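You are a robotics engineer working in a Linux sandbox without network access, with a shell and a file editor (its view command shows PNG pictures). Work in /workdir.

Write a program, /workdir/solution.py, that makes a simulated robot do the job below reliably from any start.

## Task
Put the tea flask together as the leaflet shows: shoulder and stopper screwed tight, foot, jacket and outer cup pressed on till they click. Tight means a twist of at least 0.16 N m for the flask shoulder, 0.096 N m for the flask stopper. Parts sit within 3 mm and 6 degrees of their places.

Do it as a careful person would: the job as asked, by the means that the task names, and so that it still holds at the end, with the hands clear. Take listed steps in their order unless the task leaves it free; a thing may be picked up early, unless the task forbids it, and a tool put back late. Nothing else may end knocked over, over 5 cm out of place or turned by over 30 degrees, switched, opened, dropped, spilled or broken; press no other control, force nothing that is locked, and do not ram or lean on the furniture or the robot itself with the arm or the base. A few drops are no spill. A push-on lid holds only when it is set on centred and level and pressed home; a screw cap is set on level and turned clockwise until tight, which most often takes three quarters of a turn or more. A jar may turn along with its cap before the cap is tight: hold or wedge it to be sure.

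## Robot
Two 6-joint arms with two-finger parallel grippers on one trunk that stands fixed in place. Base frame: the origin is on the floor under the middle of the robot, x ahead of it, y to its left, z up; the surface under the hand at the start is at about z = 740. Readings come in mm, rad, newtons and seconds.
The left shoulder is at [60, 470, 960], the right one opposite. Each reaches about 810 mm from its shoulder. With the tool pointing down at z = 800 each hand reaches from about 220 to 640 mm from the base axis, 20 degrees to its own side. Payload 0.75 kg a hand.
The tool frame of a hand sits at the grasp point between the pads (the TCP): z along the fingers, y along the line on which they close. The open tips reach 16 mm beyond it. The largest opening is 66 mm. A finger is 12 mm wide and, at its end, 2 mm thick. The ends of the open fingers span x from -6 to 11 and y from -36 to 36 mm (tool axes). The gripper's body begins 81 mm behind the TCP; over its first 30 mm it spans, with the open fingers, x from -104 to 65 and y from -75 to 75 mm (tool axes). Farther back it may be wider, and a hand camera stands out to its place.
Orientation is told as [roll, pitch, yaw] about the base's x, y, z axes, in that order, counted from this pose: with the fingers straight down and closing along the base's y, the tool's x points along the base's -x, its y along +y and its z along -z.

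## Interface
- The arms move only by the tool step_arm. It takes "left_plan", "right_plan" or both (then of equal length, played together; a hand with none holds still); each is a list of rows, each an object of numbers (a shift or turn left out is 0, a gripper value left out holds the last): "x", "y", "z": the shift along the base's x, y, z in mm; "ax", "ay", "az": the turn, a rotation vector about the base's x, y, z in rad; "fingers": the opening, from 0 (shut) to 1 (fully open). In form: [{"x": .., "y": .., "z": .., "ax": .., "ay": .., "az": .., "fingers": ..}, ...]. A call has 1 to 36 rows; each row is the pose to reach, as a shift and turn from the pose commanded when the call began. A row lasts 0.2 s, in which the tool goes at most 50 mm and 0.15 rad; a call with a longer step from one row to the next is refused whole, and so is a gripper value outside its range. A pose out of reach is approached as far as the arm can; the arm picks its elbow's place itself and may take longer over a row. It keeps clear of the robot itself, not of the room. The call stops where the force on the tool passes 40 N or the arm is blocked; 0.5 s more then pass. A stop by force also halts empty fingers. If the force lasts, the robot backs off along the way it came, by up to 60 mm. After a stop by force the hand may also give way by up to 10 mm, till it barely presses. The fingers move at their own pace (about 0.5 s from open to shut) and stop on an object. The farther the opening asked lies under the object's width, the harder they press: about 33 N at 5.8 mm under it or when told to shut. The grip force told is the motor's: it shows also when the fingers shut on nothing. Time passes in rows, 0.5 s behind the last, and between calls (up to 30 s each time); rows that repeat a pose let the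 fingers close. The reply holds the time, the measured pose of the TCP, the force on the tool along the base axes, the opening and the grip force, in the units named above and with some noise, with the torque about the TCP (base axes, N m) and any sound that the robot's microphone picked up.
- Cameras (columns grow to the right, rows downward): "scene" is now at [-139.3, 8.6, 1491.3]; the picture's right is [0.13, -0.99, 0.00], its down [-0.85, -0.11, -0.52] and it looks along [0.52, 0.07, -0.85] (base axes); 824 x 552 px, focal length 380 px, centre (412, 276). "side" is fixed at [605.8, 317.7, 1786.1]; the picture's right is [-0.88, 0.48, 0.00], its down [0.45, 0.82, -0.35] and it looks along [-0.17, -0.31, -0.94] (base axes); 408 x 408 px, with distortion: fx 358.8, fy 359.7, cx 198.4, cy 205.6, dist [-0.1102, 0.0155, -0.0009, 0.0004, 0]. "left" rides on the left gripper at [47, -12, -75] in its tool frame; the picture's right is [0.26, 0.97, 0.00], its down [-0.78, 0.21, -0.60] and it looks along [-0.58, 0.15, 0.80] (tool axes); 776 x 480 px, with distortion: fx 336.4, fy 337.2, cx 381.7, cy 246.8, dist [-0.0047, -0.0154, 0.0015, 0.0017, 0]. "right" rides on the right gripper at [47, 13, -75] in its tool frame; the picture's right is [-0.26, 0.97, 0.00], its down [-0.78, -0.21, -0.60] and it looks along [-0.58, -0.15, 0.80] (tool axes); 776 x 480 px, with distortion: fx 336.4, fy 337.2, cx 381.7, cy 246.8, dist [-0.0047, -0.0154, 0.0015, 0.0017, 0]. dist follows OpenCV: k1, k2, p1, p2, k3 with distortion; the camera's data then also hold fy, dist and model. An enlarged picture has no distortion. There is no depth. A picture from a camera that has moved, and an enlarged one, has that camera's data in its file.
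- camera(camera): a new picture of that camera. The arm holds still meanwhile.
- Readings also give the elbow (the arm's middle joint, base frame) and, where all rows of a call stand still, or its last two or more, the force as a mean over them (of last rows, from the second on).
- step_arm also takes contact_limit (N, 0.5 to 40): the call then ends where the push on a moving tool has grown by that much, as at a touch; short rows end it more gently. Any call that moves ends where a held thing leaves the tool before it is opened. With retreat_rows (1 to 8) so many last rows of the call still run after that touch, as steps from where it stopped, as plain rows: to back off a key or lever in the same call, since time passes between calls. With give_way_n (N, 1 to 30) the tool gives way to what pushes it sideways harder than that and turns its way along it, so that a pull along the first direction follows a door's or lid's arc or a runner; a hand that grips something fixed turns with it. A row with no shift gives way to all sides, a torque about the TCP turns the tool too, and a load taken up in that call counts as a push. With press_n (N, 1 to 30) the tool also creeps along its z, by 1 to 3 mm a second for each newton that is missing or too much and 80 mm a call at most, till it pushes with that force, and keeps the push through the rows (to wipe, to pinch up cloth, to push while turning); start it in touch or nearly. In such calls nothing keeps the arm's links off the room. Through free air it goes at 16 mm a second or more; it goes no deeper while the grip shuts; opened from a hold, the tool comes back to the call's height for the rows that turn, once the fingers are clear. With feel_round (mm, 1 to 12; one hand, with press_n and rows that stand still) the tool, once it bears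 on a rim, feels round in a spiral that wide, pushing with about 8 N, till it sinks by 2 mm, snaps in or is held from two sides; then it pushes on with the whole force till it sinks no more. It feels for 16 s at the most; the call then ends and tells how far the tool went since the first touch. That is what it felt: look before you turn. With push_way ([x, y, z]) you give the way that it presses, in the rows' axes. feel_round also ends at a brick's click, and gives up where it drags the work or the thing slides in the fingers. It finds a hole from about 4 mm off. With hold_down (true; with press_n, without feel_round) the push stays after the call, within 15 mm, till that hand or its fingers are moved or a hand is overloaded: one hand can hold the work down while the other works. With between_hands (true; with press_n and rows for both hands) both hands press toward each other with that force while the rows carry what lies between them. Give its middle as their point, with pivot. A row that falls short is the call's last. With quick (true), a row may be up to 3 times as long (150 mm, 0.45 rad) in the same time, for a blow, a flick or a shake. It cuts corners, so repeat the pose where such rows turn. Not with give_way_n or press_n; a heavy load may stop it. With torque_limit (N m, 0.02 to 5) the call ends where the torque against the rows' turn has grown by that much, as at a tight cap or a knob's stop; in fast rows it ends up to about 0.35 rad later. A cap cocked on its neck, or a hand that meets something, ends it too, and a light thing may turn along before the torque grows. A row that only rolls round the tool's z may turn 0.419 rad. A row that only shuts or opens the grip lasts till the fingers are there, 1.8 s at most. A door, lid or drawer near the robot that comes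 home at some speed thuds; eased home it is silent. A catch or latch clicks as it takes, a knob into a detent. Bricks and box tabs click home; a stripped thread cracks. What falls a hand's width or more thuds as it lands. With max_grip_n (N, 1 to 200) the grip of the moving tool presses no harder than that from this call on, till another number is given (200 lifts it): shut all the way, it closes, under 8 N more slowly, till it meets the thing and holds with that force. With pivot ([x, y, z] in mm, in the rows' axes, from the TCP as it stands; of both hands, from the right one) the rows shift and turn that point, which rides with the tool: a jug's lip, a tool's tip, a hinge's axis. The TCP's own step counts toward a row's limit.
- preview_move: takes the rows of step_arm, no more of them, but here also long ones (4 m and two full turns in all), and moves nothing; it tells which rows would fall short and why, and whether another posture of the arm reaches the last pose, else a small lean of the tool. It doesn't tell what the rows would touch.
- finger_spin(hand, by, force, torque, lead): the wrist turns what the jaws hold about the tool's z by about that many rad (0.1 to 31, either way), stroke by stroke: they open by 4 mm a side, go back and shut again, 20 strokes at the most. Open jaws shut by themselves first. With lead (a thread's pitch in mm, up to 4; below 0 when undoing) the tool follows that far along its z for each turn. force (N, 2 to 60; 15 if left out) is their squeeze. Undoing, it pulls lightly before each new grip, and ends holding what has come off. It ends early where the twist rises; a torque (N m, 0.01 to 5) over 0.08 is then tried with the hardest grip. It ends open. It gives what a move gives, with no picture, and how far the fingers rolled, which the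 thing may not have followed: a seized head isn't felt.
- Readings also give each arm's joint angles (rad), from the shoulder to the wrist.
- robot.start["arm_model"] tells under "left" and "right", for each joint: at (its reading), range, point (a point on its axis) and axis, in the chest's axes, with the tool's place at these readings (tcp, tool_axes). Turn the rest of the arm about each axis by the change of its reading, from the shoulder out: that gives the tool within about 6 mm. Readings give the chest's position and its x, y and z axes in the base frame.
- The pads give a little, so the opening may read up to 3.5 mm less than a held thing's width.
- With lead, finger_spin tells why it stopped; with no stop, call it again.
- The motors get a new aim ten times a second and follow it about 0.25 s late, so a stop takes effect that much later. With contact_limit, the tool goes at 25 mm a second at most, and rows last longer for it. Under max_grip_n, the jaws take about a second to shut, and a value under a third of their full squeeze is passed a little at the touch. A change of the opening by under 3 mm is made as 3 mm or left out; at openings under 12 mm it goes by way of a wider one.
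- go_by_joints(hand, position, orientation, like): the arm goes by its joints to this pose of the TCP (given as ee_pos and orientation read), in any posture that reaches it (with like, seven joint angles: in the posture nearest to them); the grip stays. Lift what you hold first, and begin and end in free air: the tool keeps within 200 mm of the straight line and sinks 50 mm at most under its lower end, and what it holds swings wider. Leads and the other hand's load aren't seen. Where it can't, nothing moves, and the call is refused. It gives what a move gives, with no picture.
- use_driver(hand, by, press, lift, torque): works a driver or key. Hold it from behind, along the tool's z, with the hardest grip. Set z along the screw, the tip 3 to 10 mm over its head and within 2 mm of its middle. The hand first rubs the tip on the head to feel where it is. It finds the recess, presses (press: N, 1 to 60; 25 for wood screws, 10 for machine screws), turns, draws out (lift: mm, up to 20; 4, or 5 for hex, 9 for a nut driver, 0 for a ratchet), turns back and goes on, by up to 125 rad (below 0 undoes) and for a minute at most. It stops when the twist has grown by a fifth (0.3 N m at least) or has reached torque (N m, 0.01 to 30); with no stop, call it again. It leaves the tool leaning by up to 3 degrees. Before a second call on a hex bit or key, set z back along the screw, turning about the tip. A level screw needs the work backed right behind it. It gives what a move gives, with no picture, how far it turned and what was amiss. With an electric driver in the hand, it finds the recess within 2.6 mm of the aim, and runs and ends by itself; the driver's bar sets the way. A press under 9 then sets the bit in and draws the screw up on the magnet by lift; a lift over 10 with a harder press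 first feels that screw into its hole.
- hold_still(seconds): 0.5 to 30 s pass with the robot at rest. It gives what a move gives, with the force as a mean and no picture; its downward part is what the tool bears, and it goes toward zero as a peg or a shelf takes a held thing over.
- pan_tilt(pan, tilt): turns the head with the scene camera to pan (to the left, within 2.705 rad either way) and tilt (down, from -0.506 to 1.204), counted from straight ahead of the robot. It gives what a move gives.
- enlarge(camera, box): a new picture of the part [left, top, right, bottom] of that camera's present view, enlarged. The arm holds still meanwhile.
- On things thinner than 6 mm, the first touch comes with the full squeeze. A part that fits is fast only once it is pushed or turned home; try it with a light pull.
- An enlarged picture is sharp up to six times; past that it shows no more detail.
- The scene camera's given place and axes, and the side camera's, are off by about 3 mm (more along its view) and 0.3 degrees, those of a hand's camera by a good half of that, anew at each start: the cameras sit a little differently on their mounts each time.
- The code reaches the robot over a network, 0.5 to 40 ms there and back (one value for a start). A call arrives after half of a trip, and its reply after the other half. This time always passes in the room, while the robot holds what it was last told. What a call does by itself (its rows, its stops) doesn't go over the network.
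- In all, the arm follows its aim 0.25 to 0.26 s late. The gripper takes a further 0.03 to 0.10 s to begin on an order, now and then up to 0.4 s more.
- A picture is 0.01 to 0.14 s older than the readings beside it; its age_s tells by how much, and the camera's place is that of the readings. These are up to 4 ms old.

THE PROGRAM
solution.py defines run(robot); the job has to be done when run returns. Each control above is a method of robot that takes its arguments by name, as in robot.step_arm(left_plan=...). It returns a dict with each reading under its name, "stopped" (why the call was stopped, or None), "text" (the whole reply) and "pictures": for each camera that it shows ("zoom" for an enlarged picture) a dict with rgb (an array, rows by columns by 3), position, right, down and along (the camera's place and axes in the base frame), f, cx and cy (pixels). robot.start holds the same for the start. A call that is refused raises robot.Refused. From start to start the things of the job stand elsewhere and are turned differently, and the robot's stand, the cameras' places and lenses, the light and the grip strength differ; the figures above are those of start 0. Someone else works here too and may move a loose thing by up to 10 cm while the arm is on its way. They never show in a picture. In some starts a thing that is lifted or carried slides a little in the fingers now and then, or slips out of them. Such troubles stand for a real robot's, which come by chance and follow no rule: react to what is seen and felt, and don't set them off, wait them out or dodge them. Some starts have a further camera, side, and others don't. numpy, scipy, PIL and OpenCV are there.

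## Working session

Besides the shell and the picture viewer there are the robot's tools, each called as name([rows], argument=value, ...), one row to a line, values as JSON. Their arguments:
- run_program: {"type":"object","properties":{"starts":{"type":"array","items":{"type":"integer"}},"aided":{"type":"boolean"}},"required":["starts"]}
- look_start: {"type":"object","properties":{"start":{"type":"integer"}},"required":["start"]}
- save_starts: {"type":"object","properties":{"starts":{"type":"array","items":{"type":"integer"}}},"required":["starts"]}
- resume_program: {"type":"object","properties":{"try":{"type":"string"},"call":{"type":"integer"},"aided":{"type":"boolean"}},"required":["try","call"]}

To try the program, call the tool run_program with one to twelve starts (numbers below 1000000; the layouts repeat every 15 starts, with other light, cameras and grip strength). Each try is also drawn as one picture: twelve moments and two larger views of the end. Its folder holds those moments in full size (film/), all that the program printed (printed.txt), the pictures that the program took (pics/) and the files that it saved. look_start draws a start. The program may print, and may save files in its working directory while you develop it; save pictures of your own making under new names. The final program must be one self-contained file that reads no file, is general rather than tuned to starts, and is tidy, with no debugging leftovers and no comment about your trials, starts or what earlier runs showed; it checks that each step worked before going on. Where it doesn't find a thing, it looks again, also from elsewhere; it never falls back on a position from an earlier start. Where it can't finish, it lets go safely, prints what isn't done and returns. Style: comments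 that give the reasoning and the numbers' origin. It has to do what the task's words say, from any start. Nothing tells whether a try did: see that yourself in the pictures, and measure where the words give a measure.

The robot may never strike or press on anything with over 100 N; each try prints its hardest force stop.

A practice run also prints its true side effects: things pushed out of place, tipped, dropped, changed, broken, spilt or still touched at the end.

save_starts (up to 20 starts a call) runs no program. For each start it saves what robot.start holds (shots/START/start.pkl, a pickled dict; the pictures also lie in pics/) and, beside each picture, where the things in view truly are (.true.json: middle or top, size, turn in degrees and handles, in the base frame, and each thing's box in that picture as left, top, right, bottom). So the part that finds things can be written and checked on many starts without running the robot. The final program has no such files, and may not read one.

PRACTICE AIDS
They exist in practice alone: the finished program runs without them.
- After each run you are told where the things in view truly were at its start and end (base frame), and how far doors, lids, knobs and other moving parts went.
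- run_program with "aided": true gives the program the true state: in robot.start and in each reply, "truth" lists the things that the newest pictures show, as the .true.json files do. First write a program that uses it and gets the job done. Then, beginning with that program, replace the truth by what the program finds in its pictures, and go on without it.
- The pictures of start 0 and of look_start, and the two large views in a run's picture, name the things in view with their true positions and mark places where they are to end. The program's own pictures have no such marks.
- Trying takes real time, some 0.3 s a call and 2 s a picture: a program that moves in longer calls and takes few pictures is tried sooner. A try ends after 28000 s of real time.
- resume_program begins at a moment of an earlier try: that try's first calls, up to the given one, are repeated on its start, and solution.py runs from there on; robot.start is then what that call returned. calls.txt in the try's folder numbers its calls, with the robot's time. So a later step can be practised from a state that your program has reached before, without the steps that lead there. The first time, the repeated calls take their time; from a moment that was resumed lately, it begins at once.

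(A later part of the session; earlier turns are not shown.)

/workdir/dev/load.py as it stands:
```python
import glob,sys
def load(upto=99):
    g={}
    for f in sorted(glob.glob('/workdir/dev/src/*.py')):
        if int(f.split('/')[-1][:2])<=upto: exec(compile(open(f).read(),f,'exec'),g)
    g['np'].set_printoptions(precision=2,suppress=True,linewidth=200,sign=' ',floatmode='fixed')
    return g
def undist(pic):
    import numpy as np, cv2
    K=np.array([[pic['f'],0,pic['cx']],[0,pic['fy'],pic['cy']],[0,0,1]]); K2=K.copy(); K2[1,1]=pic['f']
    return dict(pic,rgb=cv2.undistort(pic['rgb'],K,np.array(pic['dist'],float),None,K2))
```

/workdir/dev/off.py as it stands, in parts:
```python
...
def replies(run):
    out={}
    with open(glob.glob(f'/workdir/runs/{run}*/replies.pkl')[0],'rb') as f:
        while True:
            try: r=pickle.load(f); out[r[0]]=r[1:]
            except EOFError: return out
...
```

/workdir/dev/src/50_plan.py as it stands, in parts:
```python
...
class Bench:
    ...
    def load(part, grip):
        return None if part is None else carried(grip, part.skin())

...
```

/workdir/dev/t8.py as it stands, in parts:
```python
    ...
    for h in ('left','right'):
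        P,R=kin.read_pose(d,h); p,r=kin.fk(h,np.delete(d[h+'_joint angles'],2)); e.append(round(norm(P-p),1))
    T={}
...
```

```bash
cd /workdir/dev && cat off.py dry.py dr.sh lg.sh hooks.py build.py
```

```text
"""Offline: the program's globals with a job restored from a checkpoint."""
import glob, pickle, subprocess
from load import load
G=load(); G.update(EXP=None,RESUME=None,STOP_AFTER=None,SITE=(390,120)); exec(open('/workdir/dev/hooks.py').read(),G); G['OFFLINE']=True; globals().update(G); import dbg
class Fake:
    Refused=Exception
    def __init__(s,n=0): s.start=pickle.load(open(f'/workdir/shots/{n}/start.pkl','rb'))
def job_at(run,tag):
    G['RESUME']=glob.glob(f'/workdir/runs/{run}*/ck_{tag}.pkl')[0]
    return Job(Fake())
def traces(run):
    out=[]
    with open(glob.glob(f'/workdir/runs/{run}*/trace.pkl')[0],'rb') as f:
        while True:
            try: out.append(pickle.load(f))
            except EOFError: return out
def replies(run):
    out={}
    with open(glob.glob(f'/workdir/runs/{run}*/replies.pkl')[0],'rb') as f:
        while True:
            try: r=pickle.load(f); out[r[0]]=r[1:]
            except EOFError: return out
def unpack(reply):
    return dict(reply,pictures={k:dict(p,rgb=cv2.imdecode(p['rgb'],1)) for k,p in reply['pictures'].items()})
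class End(BaseException): pass
class Replay:
    """Gives back the recorded replies; stops where the program asks for something else."""
    class Refused(Exception): pass
    def __init__(s,run,stop=1e9):
        s.rec=replies(run); s.stop=stop; d=glob.glob(f'/workdir/runs/{run}*')[0]
        s.start=pickle.load(open(d+'/start.pkl' if os.path.exists(d+'/start.pkl') else '/workdir/shots/0/start.pkl','rb'))
    def __getattr__(s,name):
        def call(**kw):
            n=G['CALLS'][0]
            if n>s.stop or n not in s.rec or s.rec[n][0]!=name: raise End(f'{n} {name} vs {s.rec.get(n,[None])[0]}')
            return unpack(s.rec[n][2])
        return call
def replay(run,ck=None,stop=1e9):
    """ck: (run, tag) of the checkpoint to begin at"""
    G['RESUME']=ck and glob.glob(f'/workdir/runs/{ck[0]}*/ck_{ck[1]}.pkl')[0]; G['CALLS'][0]=0
    os.makedirs('/workdir/runs/999_replay',exist_ok=True); os.chdir('/workdir/runs/999_replay'); subprocess.run('rm -rf o',shell=True)
    try: G['run'](Replay(run,stop))
    except End as e: print('END',e)
"""Kinematic dry run of the planner: python3 dry.py n1 n2 ... (>=100: random layouts)"""
from off import *
import json,time,traceback
def layout(n):
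    if n<15:
        S={}
        for f in sorted(glob.glob(f'/workdir/shots/{n}/pics/*.true.json')):
            d=json.load(open(f))
            for t in (d if isinstance(d,list) else d.get('things',d)): S[t['name']]=t
        return S
    r=np.random.default_rng(n); base=layout(n%15); S={k:v for k,v in base.items() if k not in dbg.TRUE.values() or k=='liner block'}
    pool=np.array([t['centre'][:2] for m in range(15) for k,t in layout(m).items() if k in dbg.TRUE.values() and k!='liner block'])
    placed=[pillar(S.get('liner block',dict(centre=[610,340]))['centre'],45,24)]; W=walls(S)
    for p in sorted(flask_parts(),key=lambda p:-p.height):
        while True:
            xy=pool[r.integers(len(pool))]+r.normal(size=2)*25
            t=dict(name=dbg.TRUE[p.name],centre=[*xy,740+(p.radius if p.long else p.height/2)],yaw=r.uniform(-180,180),tilt=90*p.long)
            p.T=dbg.true_pose(t,p.height); P=carried(p.T,p.skin())
            if 255<xy[0]<760 and P[:,0].min()>195 and W.query(P[:,:2])[0].min()>25 and min(o.distances(P).min() for o in placed)>18: break
        placed.append(p); S[t['name']]=t
    return S
REAL=pickle.load(open('/workdir/dev/walls.pkl','rb'))
def walls(S):
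    c=S.get('flask leaflet',dict(centre=[760,-110]))['centre']
    return cKDTree([(x,y) for x in range(int(c[0])-95,1000,8) for y in range(int(c[1])-215,int(c[1])+215,8)]+[(x,y) for x in range(835,900,8) for y in range(405,740,8)])
def send(s,orders,fingers=None,**k):
    s.order=s.read=np.array(orders[-1])
    if fingers is not None: s.opening=fingers or s.want
    if s.held: s.held.T=s.T@s.grip
    if ((s.read<LOWEST-.1)|(s.read>HIGHEST+.1)).any(): EV.append(f'LIMIT {s.name} {s.read}')
def settle(s,q): s.order=s.read=s.aim=q
Arm.send,Arm.settle,Arm.lag=send,settle,lambda s,q:0*q
class FE:
    def __init__(s,robot,arms): s.mounts={a.name:inv(a.read_pose)@camera_pose(robot.start['pictures'][a.name]) for a in arms}
    def calibrate(s,a): pass
G['Eyes']=FE; G['checkpoint']=lambda j,t:lg('==== checkpoint',t); EV=[]; rng=np.random.default_rng(0)
def lg(*a):
    if a[0]=='ferry': EV.append(f'{a[1]}:{a[2][0]}{a[4]:.0f}')
    if a[0]=='TROUBLE': EV.append(f'!!{a[1]}: {a[2]}')
    if V and a[0] in('ferry','TROUBLE','==== checkpoint'): print(*a)
G['log']=lg; G['print']=lambda *a:None; V=os.environ.get('V')
class Dry(Job):
    def survey(s):
        b=s.bench
        for a in s.arms: s.rest(a)
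        if b.walls is None:
            for p in b.parts: p.T=dbg.true_pose(s.S[dbg.TRUE[p.name]],p.height)
            b.lumps=[Lump(np.array([(1,1),(1,-1),(-1,1),(-1,-1)])*36.+s.S.get('liner block',dict(centre=[610,340]))['centre'][:2],25)]; b.walls=walls(s.S)
            if s.n in REAL: b.lumps=[Lump(l,25) for l in REAL[s.n]['lumps']]; b.walls=cKDTree(REAL[s.n]['walls'])
    def glance(s): pass
    def sight(s,*a): pass
    def check_grip(s,a): pass
    def locate(s,p): p.T=shifted(p.T,np.r_[rng.normal(size=2)*8,0])
    def close_in(s,arm,part,grip): arm.want=grip.width; Job.close_in(s,arm,part,grip)
    def inspect(s,part,height,reach): s.watch(height)
    def lower(s,arm,depths):
        p=arm.held
        if p: arm.slide(shifted(arm.T,-(p.excess if s.bench.on_flask(p) else 14)*Z))
        return True
    def press(s,arm,*a): arm.heard='snap'
    def screw(s,part): s.hold_flask(); s.let_go(s.right,40); part.fast=True
    def recover(s): raise End
def dry(n):
    global rng; rng=np.random.default_rng(n+int(os.environ.get("SEED",0)))
    EV.clear(); t=time.process_time(); f=Fake(); f.Refused=ZeroDivisionError; j=Dry(f); j.S=layout(n); j.n=n
    out=1
    try: out=j.build()
    except End: pass
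    print(n,'OK' if not out else 'FAIL',f'{time.process_time()-t:.0f}s',j.bench.site[:2].round(),len(EV),' '.join(EV),flush=True); return j
if __name__=='__main__':
    for n in sys.argv[1:]:
        try: dry(int(n))
        except Exception: print(n,traceback.format_exc()[-500:]); break
#!/bin/bash
export OMP_NUM_THREADS=1 OPENBLAS_NUM_THREADS=1
a=();b=();i=0; for n in "$@"; do if ((i++%2)); then a+=($n); else b+=($n); fi; done
python3 dry.py "${a[@]}" > /tmp/d1.txt & python3 dry.py "${b[@]}" > /tmp/d2.txt; wait; sort -n /tmp/d1.txt /tmp/d2.txt | cut -c1-330
#!/bin/bash
# lg.sh RUN FROM TO PATTERN [width]
awk -v a=$2 -v b=$3 '$1+0>=a && $1+0<=b' /workdir/runs/$1/log.txt | grep -E "$4" | sed -E 's/size \[[^]]*\]//; s/\.0([],])/\1/g; s/\[ +/[/g; s/ +/ /g' | cut -c1-${5:-130}
import os, pickle, sys, time, re
sys.path.insert(0, '/workdir/dev')
import dbg as _dbg
np.set_printoptions(precision=2, suppress=True, linewidth=250, floatmode='fixed')
OFFLINE = False; CALLS = [0]; LAST = {}; T0 = time.time(); SEEN = {}
class Spy:
    def __init__(self, robot):
        self.r, self.start, self.Refused = robot, robot.start, robot.Refused
        for t in robot.start.get('truth', []): SEEN[t['name']] = t
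        if not OFFLINE: pickle.dump(dict(robot.start, pictures={}), open('start.pkl', 'wb'))
    def __getattr__(self, name):
        def call(**kw):
            CALLS[0] += 1
            reply = getattr(self.r, name)(**kw)
            for t in reply.get('truth', []): SEEN[t['name']] = t
            if not OFFLINE:
                slim = dict(reply, pictures={k: dict(p, rgb=cv2.imencode('.png', p['rgb'], [16, 1])[1]) for k, p in reply.get('pictures', {}).items() if name in ('camera', 'enlarge')})
                with open('replies.pkl', 'ab') as f: pickle.dump((CALLS[0], name, kw, slim), f)
            LAST['t'] = reply.get('t', LAST.get('t'))
            s = sounds(reply.get('text', ''))
            if s or reply.get('stopped'): log('  !!', name, s, reply.get('stopped'))
            return reply
        return call
def sounds(text):
    return [l for l in text.split('\n') if l and not re.match(r'(t:|left_|right_|chest|head pan|left joints|right joints|stops so far|stopped in|taken|enlarged|[0-9.]+ times)', l) and 'picture' not in l]
def log(*a):
    print(CALLS[0], *[f'{x:.2f}' if isinstance(x, (float, np.floating)) else x for x in a], flush=True, file=sys.stdout if OFFLINE else open('log.txt', 'a'))
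def show(tag, views, bodies, others=()):
    os.makedirs('o', exist_ok=True)
    ims = [_dbg.overlay(v, bodies, others) for v in views]
    ims = [np.pad(i, ((0, max(552 - i.shape[0], 0)), (0, 0), (0, 0))) for i in ims]
    cv2.imwrite(f"o/{CALLS[0]:04d}_{tag.replace(' ', '_')}.jpg", np.hstack(ims)[..., ::-1], [1, 88])
def keep_overview(v):
    if not OFFLINE: pickle.dump(dict(rgb=v.rgb, f=v.f, cx=v.origin[0] + .5, cy=v.origin[1] + .5, position=v.T[:3, 3], right=v.T[:3, 0], down=v.T[:3, 1], along=v.T[:3, 2], truth=SEEN), open(f'overview{CALLS[0]}.pkl', 'wb'))
def checkpoint(job, tag):
    b = job.bench
    S = dict(arms=[{k: (v.name if k == 'held' and v else v) for k, v in a.__dict__.items() if k != 'robot'} for a in job.arms],
             parts={p.name: p.T for p in b.parts}, built=[p.name for p in b.built], lumps=[carried(l.T, l.half * np.array([(1, 1, 0), (1, -1, 0), (-1, 1, 0), (-1, -1, 0)])) for l in b.lumps],
             walls=None if b.walls is None else b.walls.data, eyes=(job.eyes.lenses, job.eyes.mounts), chosen=b.chosen, calls=CALLS[0], watching=job.watching)
    if not OFFLINE: pickle.dump(S, open(f"ck_{tag.replace(' ', '_')}.pkl", 'wb'))
    log('==== checkpoint', tag, f"sim {LAST.get('t')} real {time.time() - T0:.0f} cpu {time.process_time():.0f}")
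def restore(job):
    if not RESUME: return False
    S = pickle.load(open(RESUME, 'rb')); b = job.bench
    for a, d in zip(job.arms, S['arms']):
        a.__dict__.update(d); a.held = a.held and b[a.held]
    for p in b.parts: p.T = S['parts'][p.name]
    b.built = [b[n] for n in S['built']]
    for p in b.built: p.T[2, 3] = TABLE + p.seat
    pass; b.lumps = [Lump(l, 25) for l in S['lumps']]; b.walls = None if S['walls'] is None else cKDTree(S['walls'])
    job.eyes = Eyes.__new__(Eyes); job.eyes.robot, job.eyes.arms = job.robot, job.arms; job.eyes.lenses, job.eyes.mounts = S['eyes']
    b.chosen = S.get('chosen'); CALLS[0] = S['calls']; job.watching = S['watching']
    return True
def true(part):
    t = SEEN.get(_dbg.TRUE[part.name])
    return "" if not t else f"TRUE {t['centre']} size {t['size']} tilt {t['tilt']} yaw {t['yaw']} z {t['foot_top_z']}"
def trace(arm, was, path, touching):
    if OFFLINE: return
    with open('trace.pkl', 'ab') as f: pickle.dump(dict(call=CALLS[0], arm=arm.name, side0=was[0], side=arm.side, q0=was[1], aim0=path[0], aim=path[-1], q=arm.q, lag=arm.read - arm.order, touching=touching, n=len(path)), f)
STATS = []
"""python3 build.py final | python3 build.py KEY=VALUE ..."""
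import glob, sys
src = [open(f).read().strip('\n') for f in sorted(glob.glob('/workdir/dev/src/*.py'))]
text = '\n\n\n'.join(src) + '\n'
if sys.argv[1:] == ['final']:
    text = ''.join(l for l in text.splitlines(True) if not l.rstrip().endswith('#dbg'))
else:
    cfg = dict(EXP='None', RESUME='None', STOP_AFTER='None', SITE='(390, 120)'); cfg.update(a.split('=', 1) for a in sys.argv[1:])
    text += '\n\n' + ''.join(f'{k} = {v}\n' for k, v in cfg.items()) + open('/workdir/dev/hooks.py').read() + (open('/workdir/dev/exp.py').read() if cfg['EXP'] != 'None' else '')
compile(text, 'solution.py', 'exec')
open('/workdir/solution.py', 'w').write(text); print(len(text.splitlines()), 'lines')
```

```bash
cd /workdir/dev && ls /workdir/runs | tail -12; ls /workdir/runs/028_start26 | head -30; grep -hE "TROUBLE|ferry" /workdir/runs/028_start26/log.txt | cut -c1-150 | head -20; python3 -c "
import pickle; s=pickle.load(open('/workdir/shots/0/start.pkl','rb')); 
for h in ('left','right'):
    m=s['arm_model'][h]; print([ (j['range']) for j in (m['joints'] if 'joints' in m else [])])
"
```

```text
027_start7
027_start8
027_start9
028_start15
028_start18
028_start20
028_start23
028_start24
028_start26
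028_start29
028_start6
999_replay
calls.txt
ck_boot.pkl
ck_foot.pkl
film
film.png
log.txt
o
overview156.pkl
overview165.pkl
overview174.pkl
overview18.pkl
overview183.pkl
overview192.pkl
overview201.pkl
overview210.pkl
pics
printed.txt
replies.pkl
solution.py
start.pkl
trace.pkl
19 ferry outer cup left lean 0.00 [395.45 107.28 766.00] -> [360.00 504.00 740.00]
48 ferry boot left lean 0.00 [466.85 194.06 746.50] -> [380.00 140.00 740.00]
77 ferry gasket left lean 0.00 [392.77 -36.62 745.00] -> [470.00 526.00 740.00]
109 ferry strainer left lean 37.00 [679.54 121.64 767.00] -> [514.00 614.00 740.00]
145 TROUBLE foot the hands have no room to work on the foot
157 TROUBLE foot the hands have no room to work on the foot
166 TROUBLE foot the hands have no room to work on the foot
175 TROUBLE foot the hands have no room to work on the foot
184 TROUBLE foot the hands have no room to work on the foot
193 TROUBLE foot the hands have no room to work on the foot
202 TROUBLE foot the hands have no room to work on the foot
211 TROUBLE foot the hands have no room to work on the foot
[]
[]
```

```bash
cd /workdir/dev && for r in 15 24 23 6; do echo == $r; grep -E "TROUBLE|!!" /workdir/runs/028_start$r/log.txt | cut -c1-260; done
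```

```text
== 15
99   !! step_arm ['heard: snap'] None
262   !! step_arm ["left hand out of reach, approached as far as the arm can: row 1 (row 1: the arm can't take that pose from this posture; short by 0.0 mm and 0.052 rad)"] None
262 TROUBLE liner the left arm did not get there: out of reach
341   !! step_arm ['heard: snap'] None
971 TROUBLE stopper the stopper cannot be made out at the flask
1114   !! step_arm ['heard: snap'] None
== 24
115   !! step_arm ['heard: snap'] None
390   !! step_arm ['heard: snap'] None
832   !! step_arm ['right hand out of reach, approached as far as the arm can: row 3 (row 3: joint 2 at its end (1 is at the shoulder); short by 7.0 mm and 0.0 rad)'] None
832 TROUBLE stopper the right arm did not get there: out of reach
1162   !! step_arm ['heard: snap'] None
== 23
193   !! step_arm ['heard: snap'] None
323 TROUBLE liner the fingers missed the liner
481   !! step_arm ['heard: snap'] None
1101   !! step_arm ['heard: snap'] None
== 6
184   !! step_arm ['heard: snap'] None
322 TROUBLE liner the liner does not sit as it should
461   !! step_arm ['heard: snap'] None
1141   !! step_arm ['heard: snap'] None
```

```bash
cd /workdir/dev && python3 -c "
import pickle; s=pickle.load(open('/workdir/shots/0/start.pkl','rb')); 
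m=s['arm_model']['left']
print(type(m), m.keys() if isinstance(m,dict) else len(m))
print(str(m)[:1200])
"
cat > /tmp/a.py <<'E'
from off import *
for run,n in (('028_start15',262),('028_start24',832)):
    try: R=replies(run)
    except Exception as e: print(run,e); continue
    for k in range(n-3,n+1):
        name,kw,rep=R[k]
        h='left' if '15' in run else 'right'
        print(k,name,[ (kk,len(v)) for kk,v in kw.items() if 'plan' in kk], rep.get(h+'_joint angles'), rep.get(h+'_ee_pos'))
    print([{k:round(v,3) for k,v in r.items()} for r in list(kw.values())[0][:4]])
E
cp /tmp/a.py a_.py; python3 a_.py; ./lg.sh 028_start15 245 266 . ; ./lg.sh 028_start24 822 836 .
```

```text
<class 'dict'> dict_keys(['at', 'range', 'point', 'axis', 'slides', 'tcp', 'tool_axes'])
{'at': [0.7847, 0.43337, 0.0, 1.26449, 0.00244, 1.4591, 0.78383], 'range': [[-3.05433, 3.05433], [-1.81514, 1.22173], [0.0, 0.0], [0.03491, 3.10669], [-3.05433, 3.05433], [-1.8326, 2.19911], [-3.05433, 3.05433]], 'point': [[60.0, 470.0, -48.0], [60.0, 470.0, 0.0], [60.0, 470.0, 0.0], [187.4, 342.8, 247.3], [327.8, 202.6, 221.9], [397.9, 132.5, 209.2], [396.6, 133.4, 104.5]], 'axis': [[0.0, 0.0, -1.0], [0.7066, 0.7076, 0.0], [0.0, 0.0, 0.0], [0.7066, 0.7076, 0.0], [-0.7019, 0.7009, 0.1267], [0.7064, 0.7078, -0.0025], [0.0126, -0.009, 0.9999]], 'slides': [False, False, False, False, False, False, False], 'tcp': [395.5, 134.3, 9.5], 'tool_axes': [[-0.9999, -0.0001, 0.0118], [0.0, 1.0, 0.009], [-0.0118, 0.009, -0.9999]]}
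259 step_arm [('left_plan', 5)] [0.915, 0.377, 0.0, 1.454, 0.07, 1.279, 1.587] [331.6, 96.0, 941.2]
260 step_arm [('left_plan', 5)] [0.93, 0.379, 0.0, 1.447, 0.047, 1.285, 1.607] [329.4, 93.5, 941.3]
261 step_arm [('left_plan', 5)] [0.948, 0.386, 0.0, 1.436, 0.026, 1.295, 1.632] [326.6, 90.4, 941.2]
262 step_arm [('left_plan', 6)] [0.948, 0.386, 0.0, 1.436, 0.026, 1.297, 1.634] [326.5, 90.8, 941.3]
[{'x': 0.0, 'y': 0.0, 'z': 0.0, 'ax': 0.0, 'ay': 0.0, 'az': 0.0, 'fingers': 0.75}, {'x': 0.0, 'y': 0.0, 'z': 0.0, 'ax': 0.0, 'ay': 0.0, 'az': 0.0}, {'x': 0.0, 'y': 0.0, 'z': 0.0, 'ax': 0.0, 'ay': 0.0, 'az': 0.0}, {'x': 0.0, 'y': 0.0, 'z': 0.0, 'ax': 0.0, 'ay': 0.0, 'az': 0.0}]
829 step_arm [('right_plan', 5)] [0.194, 1.232, 0.0, 0.433, 0.033, 1.548, -2.894] [634.8, -350.3, 776.2]
830 step_arm [('right_plan', 6)] [0.194, 1.237, 0.0, 0.428, 0.026, 1.55, -2.885] [634.7, -351.9, 774.8]
831 step_arm [('right_plan', 6)] [0.197, 1.241, 0.0, 0.408, 0.033, 1.564, -2.882] [635.3, -348.5, 778.3]
832 step_arm [('right_plan', 5)] [0.195, 1.232, 0.0, 0.44, 0.033, 1.543, -2.883] [634.1, -349.4, 773.9]
[{'x': -5.623, 'y': -2.361, 'z': -9.131, 'ax': -0.008, 'ay': 0.023, 'az': -0.002}, {'x': -2.395, 'y': -2.71, 'z': -4.567, 'ax': -0.006, 'ay': 0.011, 'az': -0.001}, {'x': 0.648, 'y': -3.091, 'z': -0.035, 'ax': -0.005, 'ay': -0.001, 'az': -0.0}, {'x': 0.648, 'y': -3.091, 'z': -0.035, 'ax': -0.005, 'ay': -0.001, 'az': -0.0}]
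248 sight left liner [2.32 -0.38 -1.04] [0.44 0.00 0.47] support 0.90
248 miss 52.00 [-1.03 0.19 2.24] 0.51
248 miss 23.00 [-1.03 0.19 -26.76] 0.51
250 sight left liner [0.15 0.41 -0.00] [0.08 0.00 0.07] support 0.90
250 miss 23.00 [0.36 1.53 0.06] 0.15
250 miss 0 [0.36 1.53 -22.94] 0.15
255 sight left liner [0.08 -0.24 0.10] [0.09 0.01 0.03] support 0.92
255 miss 0 [0.46 -0.57 -0.48] 0.13
256 gripped liner 31.70 32.40
257 straighten 0.00 [0.05 0.06 1.00] [3.87 -4.05 19.83]
258 straighten 0.25 [0.04 0.05 1.00] [-2.42 5.07 12.69]
259 straighten 0.50 [0.03 0.03 1.00] [-2.25 4.46 12.24]
260 straighten 0.75 [0.01 0.02 1.00] [-2.68 5.61 13.09]
261 straighten 1.00 [0.00 0.00 1.00] [-2.37 5.37 13.12]
262 !! step_arm ["left hand out of reach, approached as far as the arm can: row 1 (row 1: the arm can't take that pose from this p
262 TROUBLE liner the left arm did not get there: out of reach
827 sight right stopper [-3.46 -0.12 -0.37] [-0.30 -0.38 0.15] support 0.93
827 miss 16.50 [-7.77 2.56 7.22] 0.78
832 !! step_arm ['right hand out of reach, approached as far as the arm can: row 3 (row 3: joint 2 at its end (1 is at the shoulde
832 TROUBLE stopper the right arm did not get there: out of reach
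```

```bash
cd /workdir/dev && ./lg.sh 028_start23 296 345 "landed|seated|gripped|sight|TROUBLE|press|miss 0" 170 | head -40; echo; ./lg.sh 028_start15 940 1000 "inspect|landed|seated|gripped|TROUBLE|held|line" 230 | head -30
```

```text
296 sight left liner [0.30 0.65 -0.47] [0.04 0.11 0.11] support 0.83
298 sight left liner [0.70 -2.59 -0.97] [0.25 0.08 -0.31] support 0.80
300 sight left liner [0.15 0.36 -0.73] [0.08 0.03 0.16] support 0.81
300 miss 0 [-0.09 -0.01 -23.03] 0.38
302 sight left liner [0.48 -0.11 -1.21] [-0.24 -0.04 0.07] support 0.80
302 miss 0 [-0.45 0.01 1.82] 0.47
305 sight left liner [-0.06 -0.30 -0.11] [0.17 -0.03 0.12] support 0.79
305 miss 0 [0.73 0.40 -0.38] 0.20
306 gripped liner 31.50 32.40
315 seated? liner 1.76 -12.58 5.92 False TRUE [379, 150, 859] tilt 6 yaw 29.0 z [772, 946]
318 sight left liner [0.79 -0.10 -3.27] [-0.60 -0.38 0.87] support 0.84
320 sight left liner [0.10 -0.77 -0.85] [-0.00 -0.07 0.12] support 0.82
320 miss 0 [0.60 -0.68 -22.20] 0.28
322 sight left liner [0.53 -0.66 -1.32] [0.02 0.05 0.14] support 0.81
322 miss 0 [0.09 0.05 1.41] 0.27
323 gripped liner 45.60 32.40
323 TROUBLE liner the fingers missed the liner
343 seated? liner 0.39 3.83 5.86 False TRUE [379, 150, 859] tilt 6 yaw 28.0 z [772, 946]

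969 inspect stopper flask [1.33 -2.44] host [0.86 0.26] loose [-3.25 -10.22 3.02] [-0.58 0.09 -0.00] cam [1.08 3.78 2.66] [0.24 -0.09 1.77] [0.75 0.86 0.70 0.29] [89 176 68 277] H [0.92 89.00 0.38 118.00] 0.00
971 inspect stopper flask [1.40 -2.42] host [0.90 0.28] loose [-3.63 -10.90 3.43] [-1.44 0.21 -0.00] cam [1.61 4.15 3.52] [0.06 0.06 1.82] [0.74 0.86 0.76 0.29] [91 177 69 277] H [0.91 88.00 0.40 116.00] 0.00
971 TROUBLE stopper the stopper cannot be made out at the flask
992 inspect stopper flask [0.63 0.32] host [0.26 -0.25] loose [-0.32 -10.50 -0.42] [0.61 -0.53 -0.00] cam [-4.84 2.07 1.92] [-0.13 -0.39 -0.16] [0.93 0.87 0.96 0.87] [64 176 82 269] H [0.89 97.00 0.87 133.00] 0.00
992 seated? stopper 1.47 0.03 0.80 True TRUE [330, 77, 964] tilt 0 yaw -87.0 z [951, 977]
```

```bash
cd /workdir/dev && cat src/10_geom.py src/20_shapes.py src/25_parts.py
```

```text
"""Put the tea flask together."""
import collections
import functools
import itertools

import cv2
import numpy as np
from scipy.spatial import cKDTree
from scipy.spatial.transform import Rotation

# ---------------------------------------------------------------- geometry
# Lengths are in mm, angles in rad, poses are 4 x 4 matrices in the base frame.

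TABLE = 740.0
X, Y, Z = np.eye(3)
DEG = np.pi / 180
norm, inv = np.linalg.norm, np.linalg.inv


class Trouble(Exception):
    """A step did not go as it should; it may be tried again."""


def unit(v):
    return np.asarray(v, float) / norm(v)


def turn(vector):
    return Rotation.from_rotvec(vector).as_matrix()


def turn_vector(R):
    return Rotation.from_matrix(R).as_rotvec()


def turn_onto(a, b):
    """The smallest turn that takes the unit vector a to b."""
    axis = np.cross(a, b)
    if norm(axis) < 1e-9:
        return np.eye(3) if a @ b > 0 else turn(np.pi * unit(np.cross(a, [.6, .8, .1])))
    return turn(unit(axis) * np.arctan2(norm(axis), a @ b))


def angle_between(a, b):
    return np.arctan2(norm(np.cross(a, b)), a @ b)


def pose(place=(0, 0, 0), R=np.eye(3)):
    T = np.eye(4)
    T[:3, :3], T[:3, 3] = R, place
    return T


def shifted(T, by):
    return pose(T[:3, 3] + by, T[:3, :3])


def backed(T, by):
    """The tool's pose drawn back along its fingers."""
    return shifted(T, -by * T[:3, 2])


def turned(T, R, about):
    return pose(about + R @ (T[:3, 3] - about), R @ T[:3, :3])


def carried(T, points):
    return np.asarray(points, float) @ T[:3, :3].T + T[:3, 3]


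def tool_axes(heading, lean=0.0):
    """Fingers down, then leant forward along the heading; the camera is at the rear."""
    return turn(heading * Z) @ turn((np.pi - lean) * Y)


def bearing(v):
    return np.arctan2(v[1], v[0])


def level(angle):
    return np.array([np.cos(angle), np.sin(angle), 0.0])

# ------------------------------------------------------------------ shapes


class Lathe:
    """A solid of revolution: its section as (radius, height) corners, counter-clockwise."""

    def __init__(self, section, at=(0, 0, 0)):
        self.section, self.at = np.array(section, float), np.array(at, float)
        self.sides = np.roll(self.section, -1, 0) - self.section
        self.lengths = norm(self.sides, axis=1)
        self.normals = self.sides[:, ::-1] * [1, -1] / self.lengths[:, None]
        self.radius, self.height = self.section.max(0)

    def moved(self, by):
        return Lathe(self.section, self.at + by)

    def hides(self, points, eye):
        """Whether the line from each point to the eye meets one of the section's cones."""
        P, D = points - self.at, eye - points
        real = self.section[:, 0] + np.abs(self.sides[:, 0]) > 0
        (r, z), (dr, dz) = self.section[real].T, self.sides[real].T
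        dz = np.where(np.abs(dz) < 1e-3, 1e-3, dz)
        r0, r1 = r + dr / dz * (P[:, 2:] - z), dr / dz * D[:, 2:]
        a = (D[:, :2] ** 2).sum(1)[:, None] - r1 ** 2
        b = (P[:, :2] * D[:, :2]).sum(1)[:, None] - r0 * r1
        square = b * b - a * ((P[:, :2] ** 2).sum(1)[:, None] - r0 ** 2)
        root, hit = np.sqrt(np.maximum(square, 0)), False
        for t in ((-b + root) / a, (-b - root) / a):
            along = (P[:, 2:] + t * D[:, 2:] - z) / dz
            hit = hit | ((square > 0) & (t > 0) & (t < 1) & (along >= 0) & (along <= 1)).any(1)
        return hit

    def edges(self, eye, step):
        """Points on the edges that face the eye, with their tangents, outward normals, and
        whether they are outline (a jump in depth) rather than a mere crease."""
        eye, found = eye - self.at, []
        for i, (r, z) in enumerate(self.section):
            if r == 0:
                continue
            count = int(np.clip(2 * np.pi * r / step, 24, 200))
            angles = (np.arange(count) + .5) * 2 * np.pi / count
            out = np.c_[np.cos(angles), np.sin(angles), np.zeros(count)]
            P = r * out + z * Z
            sight = (eye - P) / norm(eye - P, axis=1, keepdims=True)
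            faces = [self.normals[j, 0] * out + self.normals[j, 1] * Z for j in (i - 1, i)]
            facing = [(face * sight).sum(1) for face in faces]
            outline = facing[0] * facing[1] < 0
            # A crease is of use only where no other edge runs right beside it.
            wide = np.minimum(facing[0] * self.lengths[i - 1], facing[1] * self.lengths[i]) > step
            keep = outline | wide
            found.append((P[keep], np.cross(Z, out)[keep], (faces[0] + faces[1])[keep], outline[keep]))
            # The two lines along which the sight grazes the side that begins at this corner.
            nr, nz = self.normals[i]
            if nr > 0.2 and self.lengths[i] > 2.5:
                cosine = (nr * r + nz * (z - eye[2])) / (nr * norm(eye[:2]))
                count = int(np.clip(self.lengths[i] / step, 2, 80))
                line = self.section[i] + (np.arange(count)[:, None] + .5) / count * self.sides[i]
                for sign in (1, -1) if abs(cosine) < 1 else ():
                    out = level(bearing(eye) + sign * np.arccos(cosine))
                    tangent = unit(self.sides[i, 0] * out + self.sides[i, 1] * Z)
                    found.append((line[:, :1] * out + line[:, 1:] * Z, np.tile(tangent, (count, 1)),
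                                  np.tile(nr * out + nz * Z, (count, 1)), np.ones(count, bool)))
        P, tangents, normals, outline = map(np.concatenate, zip(*found))
        return P + self.at, tangents, normals, outline


class Wire:
    """Straight outline edges, each as its two ends."""

    def __init__(self, lines):
        self.lines = np.array(lines, float)

    def hides(self, points, eye):
        return np.zeros(len(points), bool)

    def edges(self, eye, step):
        shares = np.linspace(.12, .88, 16)[:, None]
        P = np.concatenate([a + shares * (b - a) for a, b in self.lines])
        tangents = np.repeat([unit(b - a) for a, b in self.lines], len(shares), 0)
        return P, tangents, 0 * P, np.ones(len(P), bool)


class Slab:
    """A box whose x and y ranges taper from one z to another: a piece of a hand."""

    def __init__(self, z0, x0, y0, z1, x1=None, y1=None):
        self.z = np.array([z0, z1], float)
        self.ranges = np.array([[x0, y0], [x1 or x0, y1 or y0]], float)

    def hides(self, points, eye, margin=1.5):
        """Clips the lines of sight against the six faces, widened by the margin."""
        planes = [(-Z, -self.z.min()), (Z, self.z.max())]
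        for axis, end in itertools.product((0, 1), (0, 1)):
            slope = np.diff(self.ranges[:, axis, end])[0] / np.diff(self.z)[0]
            sign = 2 * end - 1
            planes.append((sign * (np.eye(3)[axis] - slope * Z),
                           sign * (self.ranges[0, axis, end] - slope * self.z[0])))
        normals, offsets = map(np.array, zip(*planes))
        rate = (eye - points) @ normals.T
        t = (offsets + margin - points @ normals.T) / np.where(rate == 0, 1e-9, rate)
        return np.where(rate < 0, t, 0).max(1).clip(0) < np.where(rate >= 0, t, 1).min(1).clip(None, 1)

    def skin(self, spacing=18):
        """Points all over the surface."""
        extents = np.r_[np.diff(self.ranges)[..., 0].max(0), np.ptp(self.z)]
        shares = np.array(list(itertools.product(*(np.linspace(0, 1, int(e / spacing) + 2) for e in extents))))
        shares = shares[((shares == 0) | (shares == 1)).any(1)]
        ranges = self.ranges[0] + shares[:, 2, None, None] * (self.ranges[1] - self.ranges[0])
        return np.c_[ranges[..., 0] + shares[:, :2] * np.diff(ranges)[..., 0],
                     self.z[0] + shares[:, 2] * (self.z[1] - self.z[0])]


def hand_slabs(opening):
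    """The hand in its tool frame, measured from pictures of it: fingers, rail, wrist, the
    camera on its stalk and the bracket opposite."""
    def across(side, thickness):
        return sorted([side * opening / 2, side * (opening / 2 + thickness)])
    fingers = [Slab(15.5, (-0.5, 9), across(side, 2.5), -58, (-27, 29), across(side, 27)) for side in (1, -1)]
    carriages = [Slab(-58, (-24, 24), across(side, 27), -76) for side in (1, -1)]
    return fingers + carriages + [Slab(-76, (-30, 30), (-75, 75), -106), Slab(-106, (-38, 32), (-32, 32), -235),
                                  Slab(-66, (30, 65), (-25, 25), -93), Slab(-86, (-104, -30), (-33, 33), -134)]


def finger_edges(opening):
    """The fingers' outline as the hand's own camera sees it: the tip and the edges leading to it."""
    lines = np.array([((8.8, -0.2, 14.2), (-0.7, -0.4, 13.8)), ((0.0, -0.5, 15.3), (-11.7, 2.7, -17.4)),
                      ((8.5, 1.0, 15.7), (15.4, 14.9, -17.7))])
    return Wire([(line + opening / 2 * Y) * [1, side, 1] for line in lines for side in (1, -1)])
# ------------------------------------------------------------------- parts


class Part:
    """A part of the flask. Its frame has the origin in the middle of its base and z up its axis.

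    section  its outline, measured from enlarged pictures
    seat     the height of its base over the table in the finished flask
    gates    heights of its base at which it is lined up, the last 3 mm over the narrowest entry
    host     the part on which it is centred
    pinch    the point between the pads, how far that lies behind the fingertips, the width there
    squeeze  the grip force in N: low for rubber and foam, which would bulge
    push     the most force in N that it may take to go home
    twist    the torque in N m that makes it tight, if it is screwed on
    wall     the wall's thickness, if it can be carried by that
    neck     the like of pinch for a long part that stands and is taken from above
    prod     the opening at which two fingertips can push it down from above

    T is its pose, None while unknown; taken and source are the last grip on it and where it lay
    then; goal is its pose at the flask's base, once it has been carried there; fallen tells that
    it may lie any way up, and fast that it has clicked or is tight.
    """

    def __init__(self, name, section, seat=0.0, gates=(), host=None, pinch=None, squeeze=200, push=10,
                 twist=0.0, click=False, eye=None, wall=0.0, neck=None, prod=0.0):
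        self.name, self.seat, self.gates, self.host = name, seat, gates, host
        self.shapes = [Lathe(section)] + ([eye] if eye else [])
        self.radius, self.height = self.shapes[0].radius, self.shapes[0].height
        self.pinch, self.behind, self.width = pinch or (None, 0, 0)
        self.squeeze, self.push, self.twist, self.click = squeeze, push, twist, click
        self.wall, self.neck, self.prod, self.long = wall, neck, prod, self.height > 100
        self.T = self.taken = self.source = self.goal = None
        self.fallen = self.fast = False

    @property
    def centre(self):
        return carried(self.T, self.height / 2 * Z)

    @property
    def axis(self):
        return self.T[:3, 2]

    @property
    def excess(self):
        """How far it is above its seat."""
        return self.T[2, 3] - TABLE - self.seat

    @property
    def entered(self):
        return self.T[2, 3] - TABLE < self.gates[-1] - 5

    def body(self, shift=0.0, twist=0.0):
        return Body(self.shapes, self.T, shift, twist, self.height / 2 * Z)

    def skin(self):
        """Points on the cylinders that enclose it."""
        return np.array([shape.at + shape.radius * level(angle) + z * Z for shape in self.shapes
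                         for z in np.linspace(0, shape.height, int(shape.height / 25) + 2)
                         for angle in np.arange(10) * np.pi / 5])

    def distances(self, points):
        """From the points to those cylinders."""
        P, found = carried(inv(self.T), points), []
        for shape in self.shapes:
            out = np.hypot(P[..., 0] - shape.at[0], P[..., 1] - shape.at[1]) - shape.radius
            over = np.abs(P[..., 2] - shape.height / 2) - shape.height / 2
            found.append(np.where((out > 0) & (over > 0), np.hypot(out, over), np.maximum(out, over)))
        return np.min(found, 0)


class Lump(Part):
    """Something low that is no part of the flask, as the box round these points of the table."""

    def __init__(self, points, height):
        middle, size, angle = cv2.minAreaRect(points[:, :2].astype('f4'))
        self.half = np.r_[size, height] / 2
        super().__init__('lump', [(0, 0), (max(size) / 2, 0), (max(size) / 2, height), (0, height)])
        self.T = pose([*middle, TABLE], turn(angle * DEG * Z))

    def distances(self, points):
        out = np.abs(carried(inv(self.T), points) - self.half * Z) - self.half
        return norm(out.clip(0), axis=-1) + out.max(-1).clip(None, 0)


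def flask_parts():
    """In the leaflet's order. Push fits take up to 25 N, so 32 N may be used on them."""
    return [
        # The boot is wider than the hand opens: it is pinched by its wall.
        Part('boot', [(0, 0), (33.7, 0), (34.5, .8), (34.5, 12.2), (33.7, 13), (31, 13), (30, 12), (30, 4), (0, 4)],
             squeeze=10, wall=4.5),
        Part('foot', [(0, 0), (28.7, 0), (29.5, .8), (29.5, 16), (26.3, 16), (26.3, 28.5), (24.8, 30), (22, 30),
                      (20.8, 28.8), (20.8, 16), (0, 16)],
             4, (16,), 'boot', ((0, 0, 25.5), 5.5, 52.6), push=32, click=True),
        Part('cushion', [(0, 0), (19, 0), (19.8, .8), (19.8, 23.2), (19, 24), (8.5, 24), (5.3, 20.5), (5.3, 3), (0, 3)],
             20, (37,), 'foot', ((0, 0, 20), 4, 39.6), squeeze=12),
        Part('liner', [(0, 0), (4.5, 0), (4.5, 15), (17, 15), (23.3, 21), (23.3, 144.2), (21.6, 150), (16.2, 150),
                       (16.2, 170), (13.4, 170), (13.4, 25), (0, 25)],
             30, (47,), 'cushion', ((0, 0, 88), 12, 46.6), push=32, neck=((0, 0, 161), 8, 32.4)),
        Part('jacket', [(27, 0), (29.3, 0), (29.3, 118), (32.5, 119), (32.5, 121), (29.3, 122), (29.3, 146),
                        (26, 146), (26, 158), (24.5, 158), (24.5, 144), (27, 144)],
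             20, (205, 185, 140, 100, 63, 37), 'liner', ((0, 0, 92), 12, 58.6), push=32, click=True,
             neck=((0, 0, 154), 5, 52)),
        # So is the loop: it is taken by its eye.
        Part('loop', [(31.5, 0), (33.2, 0), (34, .8), (34, 15.2), (33.2, 16), (31, 16), (30, 15), (30, 1.5)],
             142, (182, 169), 'jacket', ((47.5, 0, 9), 6, 33), wall=4, prod=62,
             eye=Lathe([(11.5, 0), (15.7, 0), (16.5, .8), (16.5, 15.2), (15.7, 16), (11.5, 16)], (47.5, 0, 0))),
        # Gripped from outside, the gasket would go oval.
        Part('gasket', [(17.2, 0), (21.7, 0), (22.5, .8), (22.5, 9.2), (21.7, 10), (17.2, 10)],
             180, (204,), 'liner', squeeze=10, push=32, wall=5.3, prod=36.5),
        Part('strainer', [(0, 0), (11.5, 0), (12.8, 1.5), (12.8, 46), (16.4, 46), (16.4, 53), (15.4, 54),
                          (11.8, 54), (11.8, 2), (0, 2)],
             155, (203,), 'liner', ((0, 0, 50.5), 3.5, 32.8), squeeze=15),
        Part('shoulder', [(26.5, 0), (29.7, 0), (29.7, 30), (20.5, 30), (20.5, 53), (19.5, 54), (17.5, 54),
                          (16.5, 53), (16.5, 26), (26.5, 26)],
             166, (194, 181), 'jacket', ((0, 0, 46.5), 9, 41), twist=0.16),
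        Part('stopper', [(0, 0), (14.5, 0), (15.8, 1.3), (15.8, 10), (19.2, 10), (19.2, 26), (0, 26)],
             211, (224,), 'shoulder', ((0, 0, 21), 5.5, 38.4), twist=0.096),
        Part('inner cup', [(22, 0), (24.5, 0), (24.5, 45.5), (23, 47), (0, 47), (0, 44), (22, 44)],
             195.5, (240, 223), 'shoulder', ((0, 0, 37), 10, 49), squeeze=15),
        Part('outer cup', [(26, 0), (28.5, 0), (28.5, 50.5), (27, 52), (0, 52), (0, 49), (26, 49)],
             195, (246,), 'inner cup', ((0, 0, 40), 12, 57), push=32, click=True, prod=26)]
```

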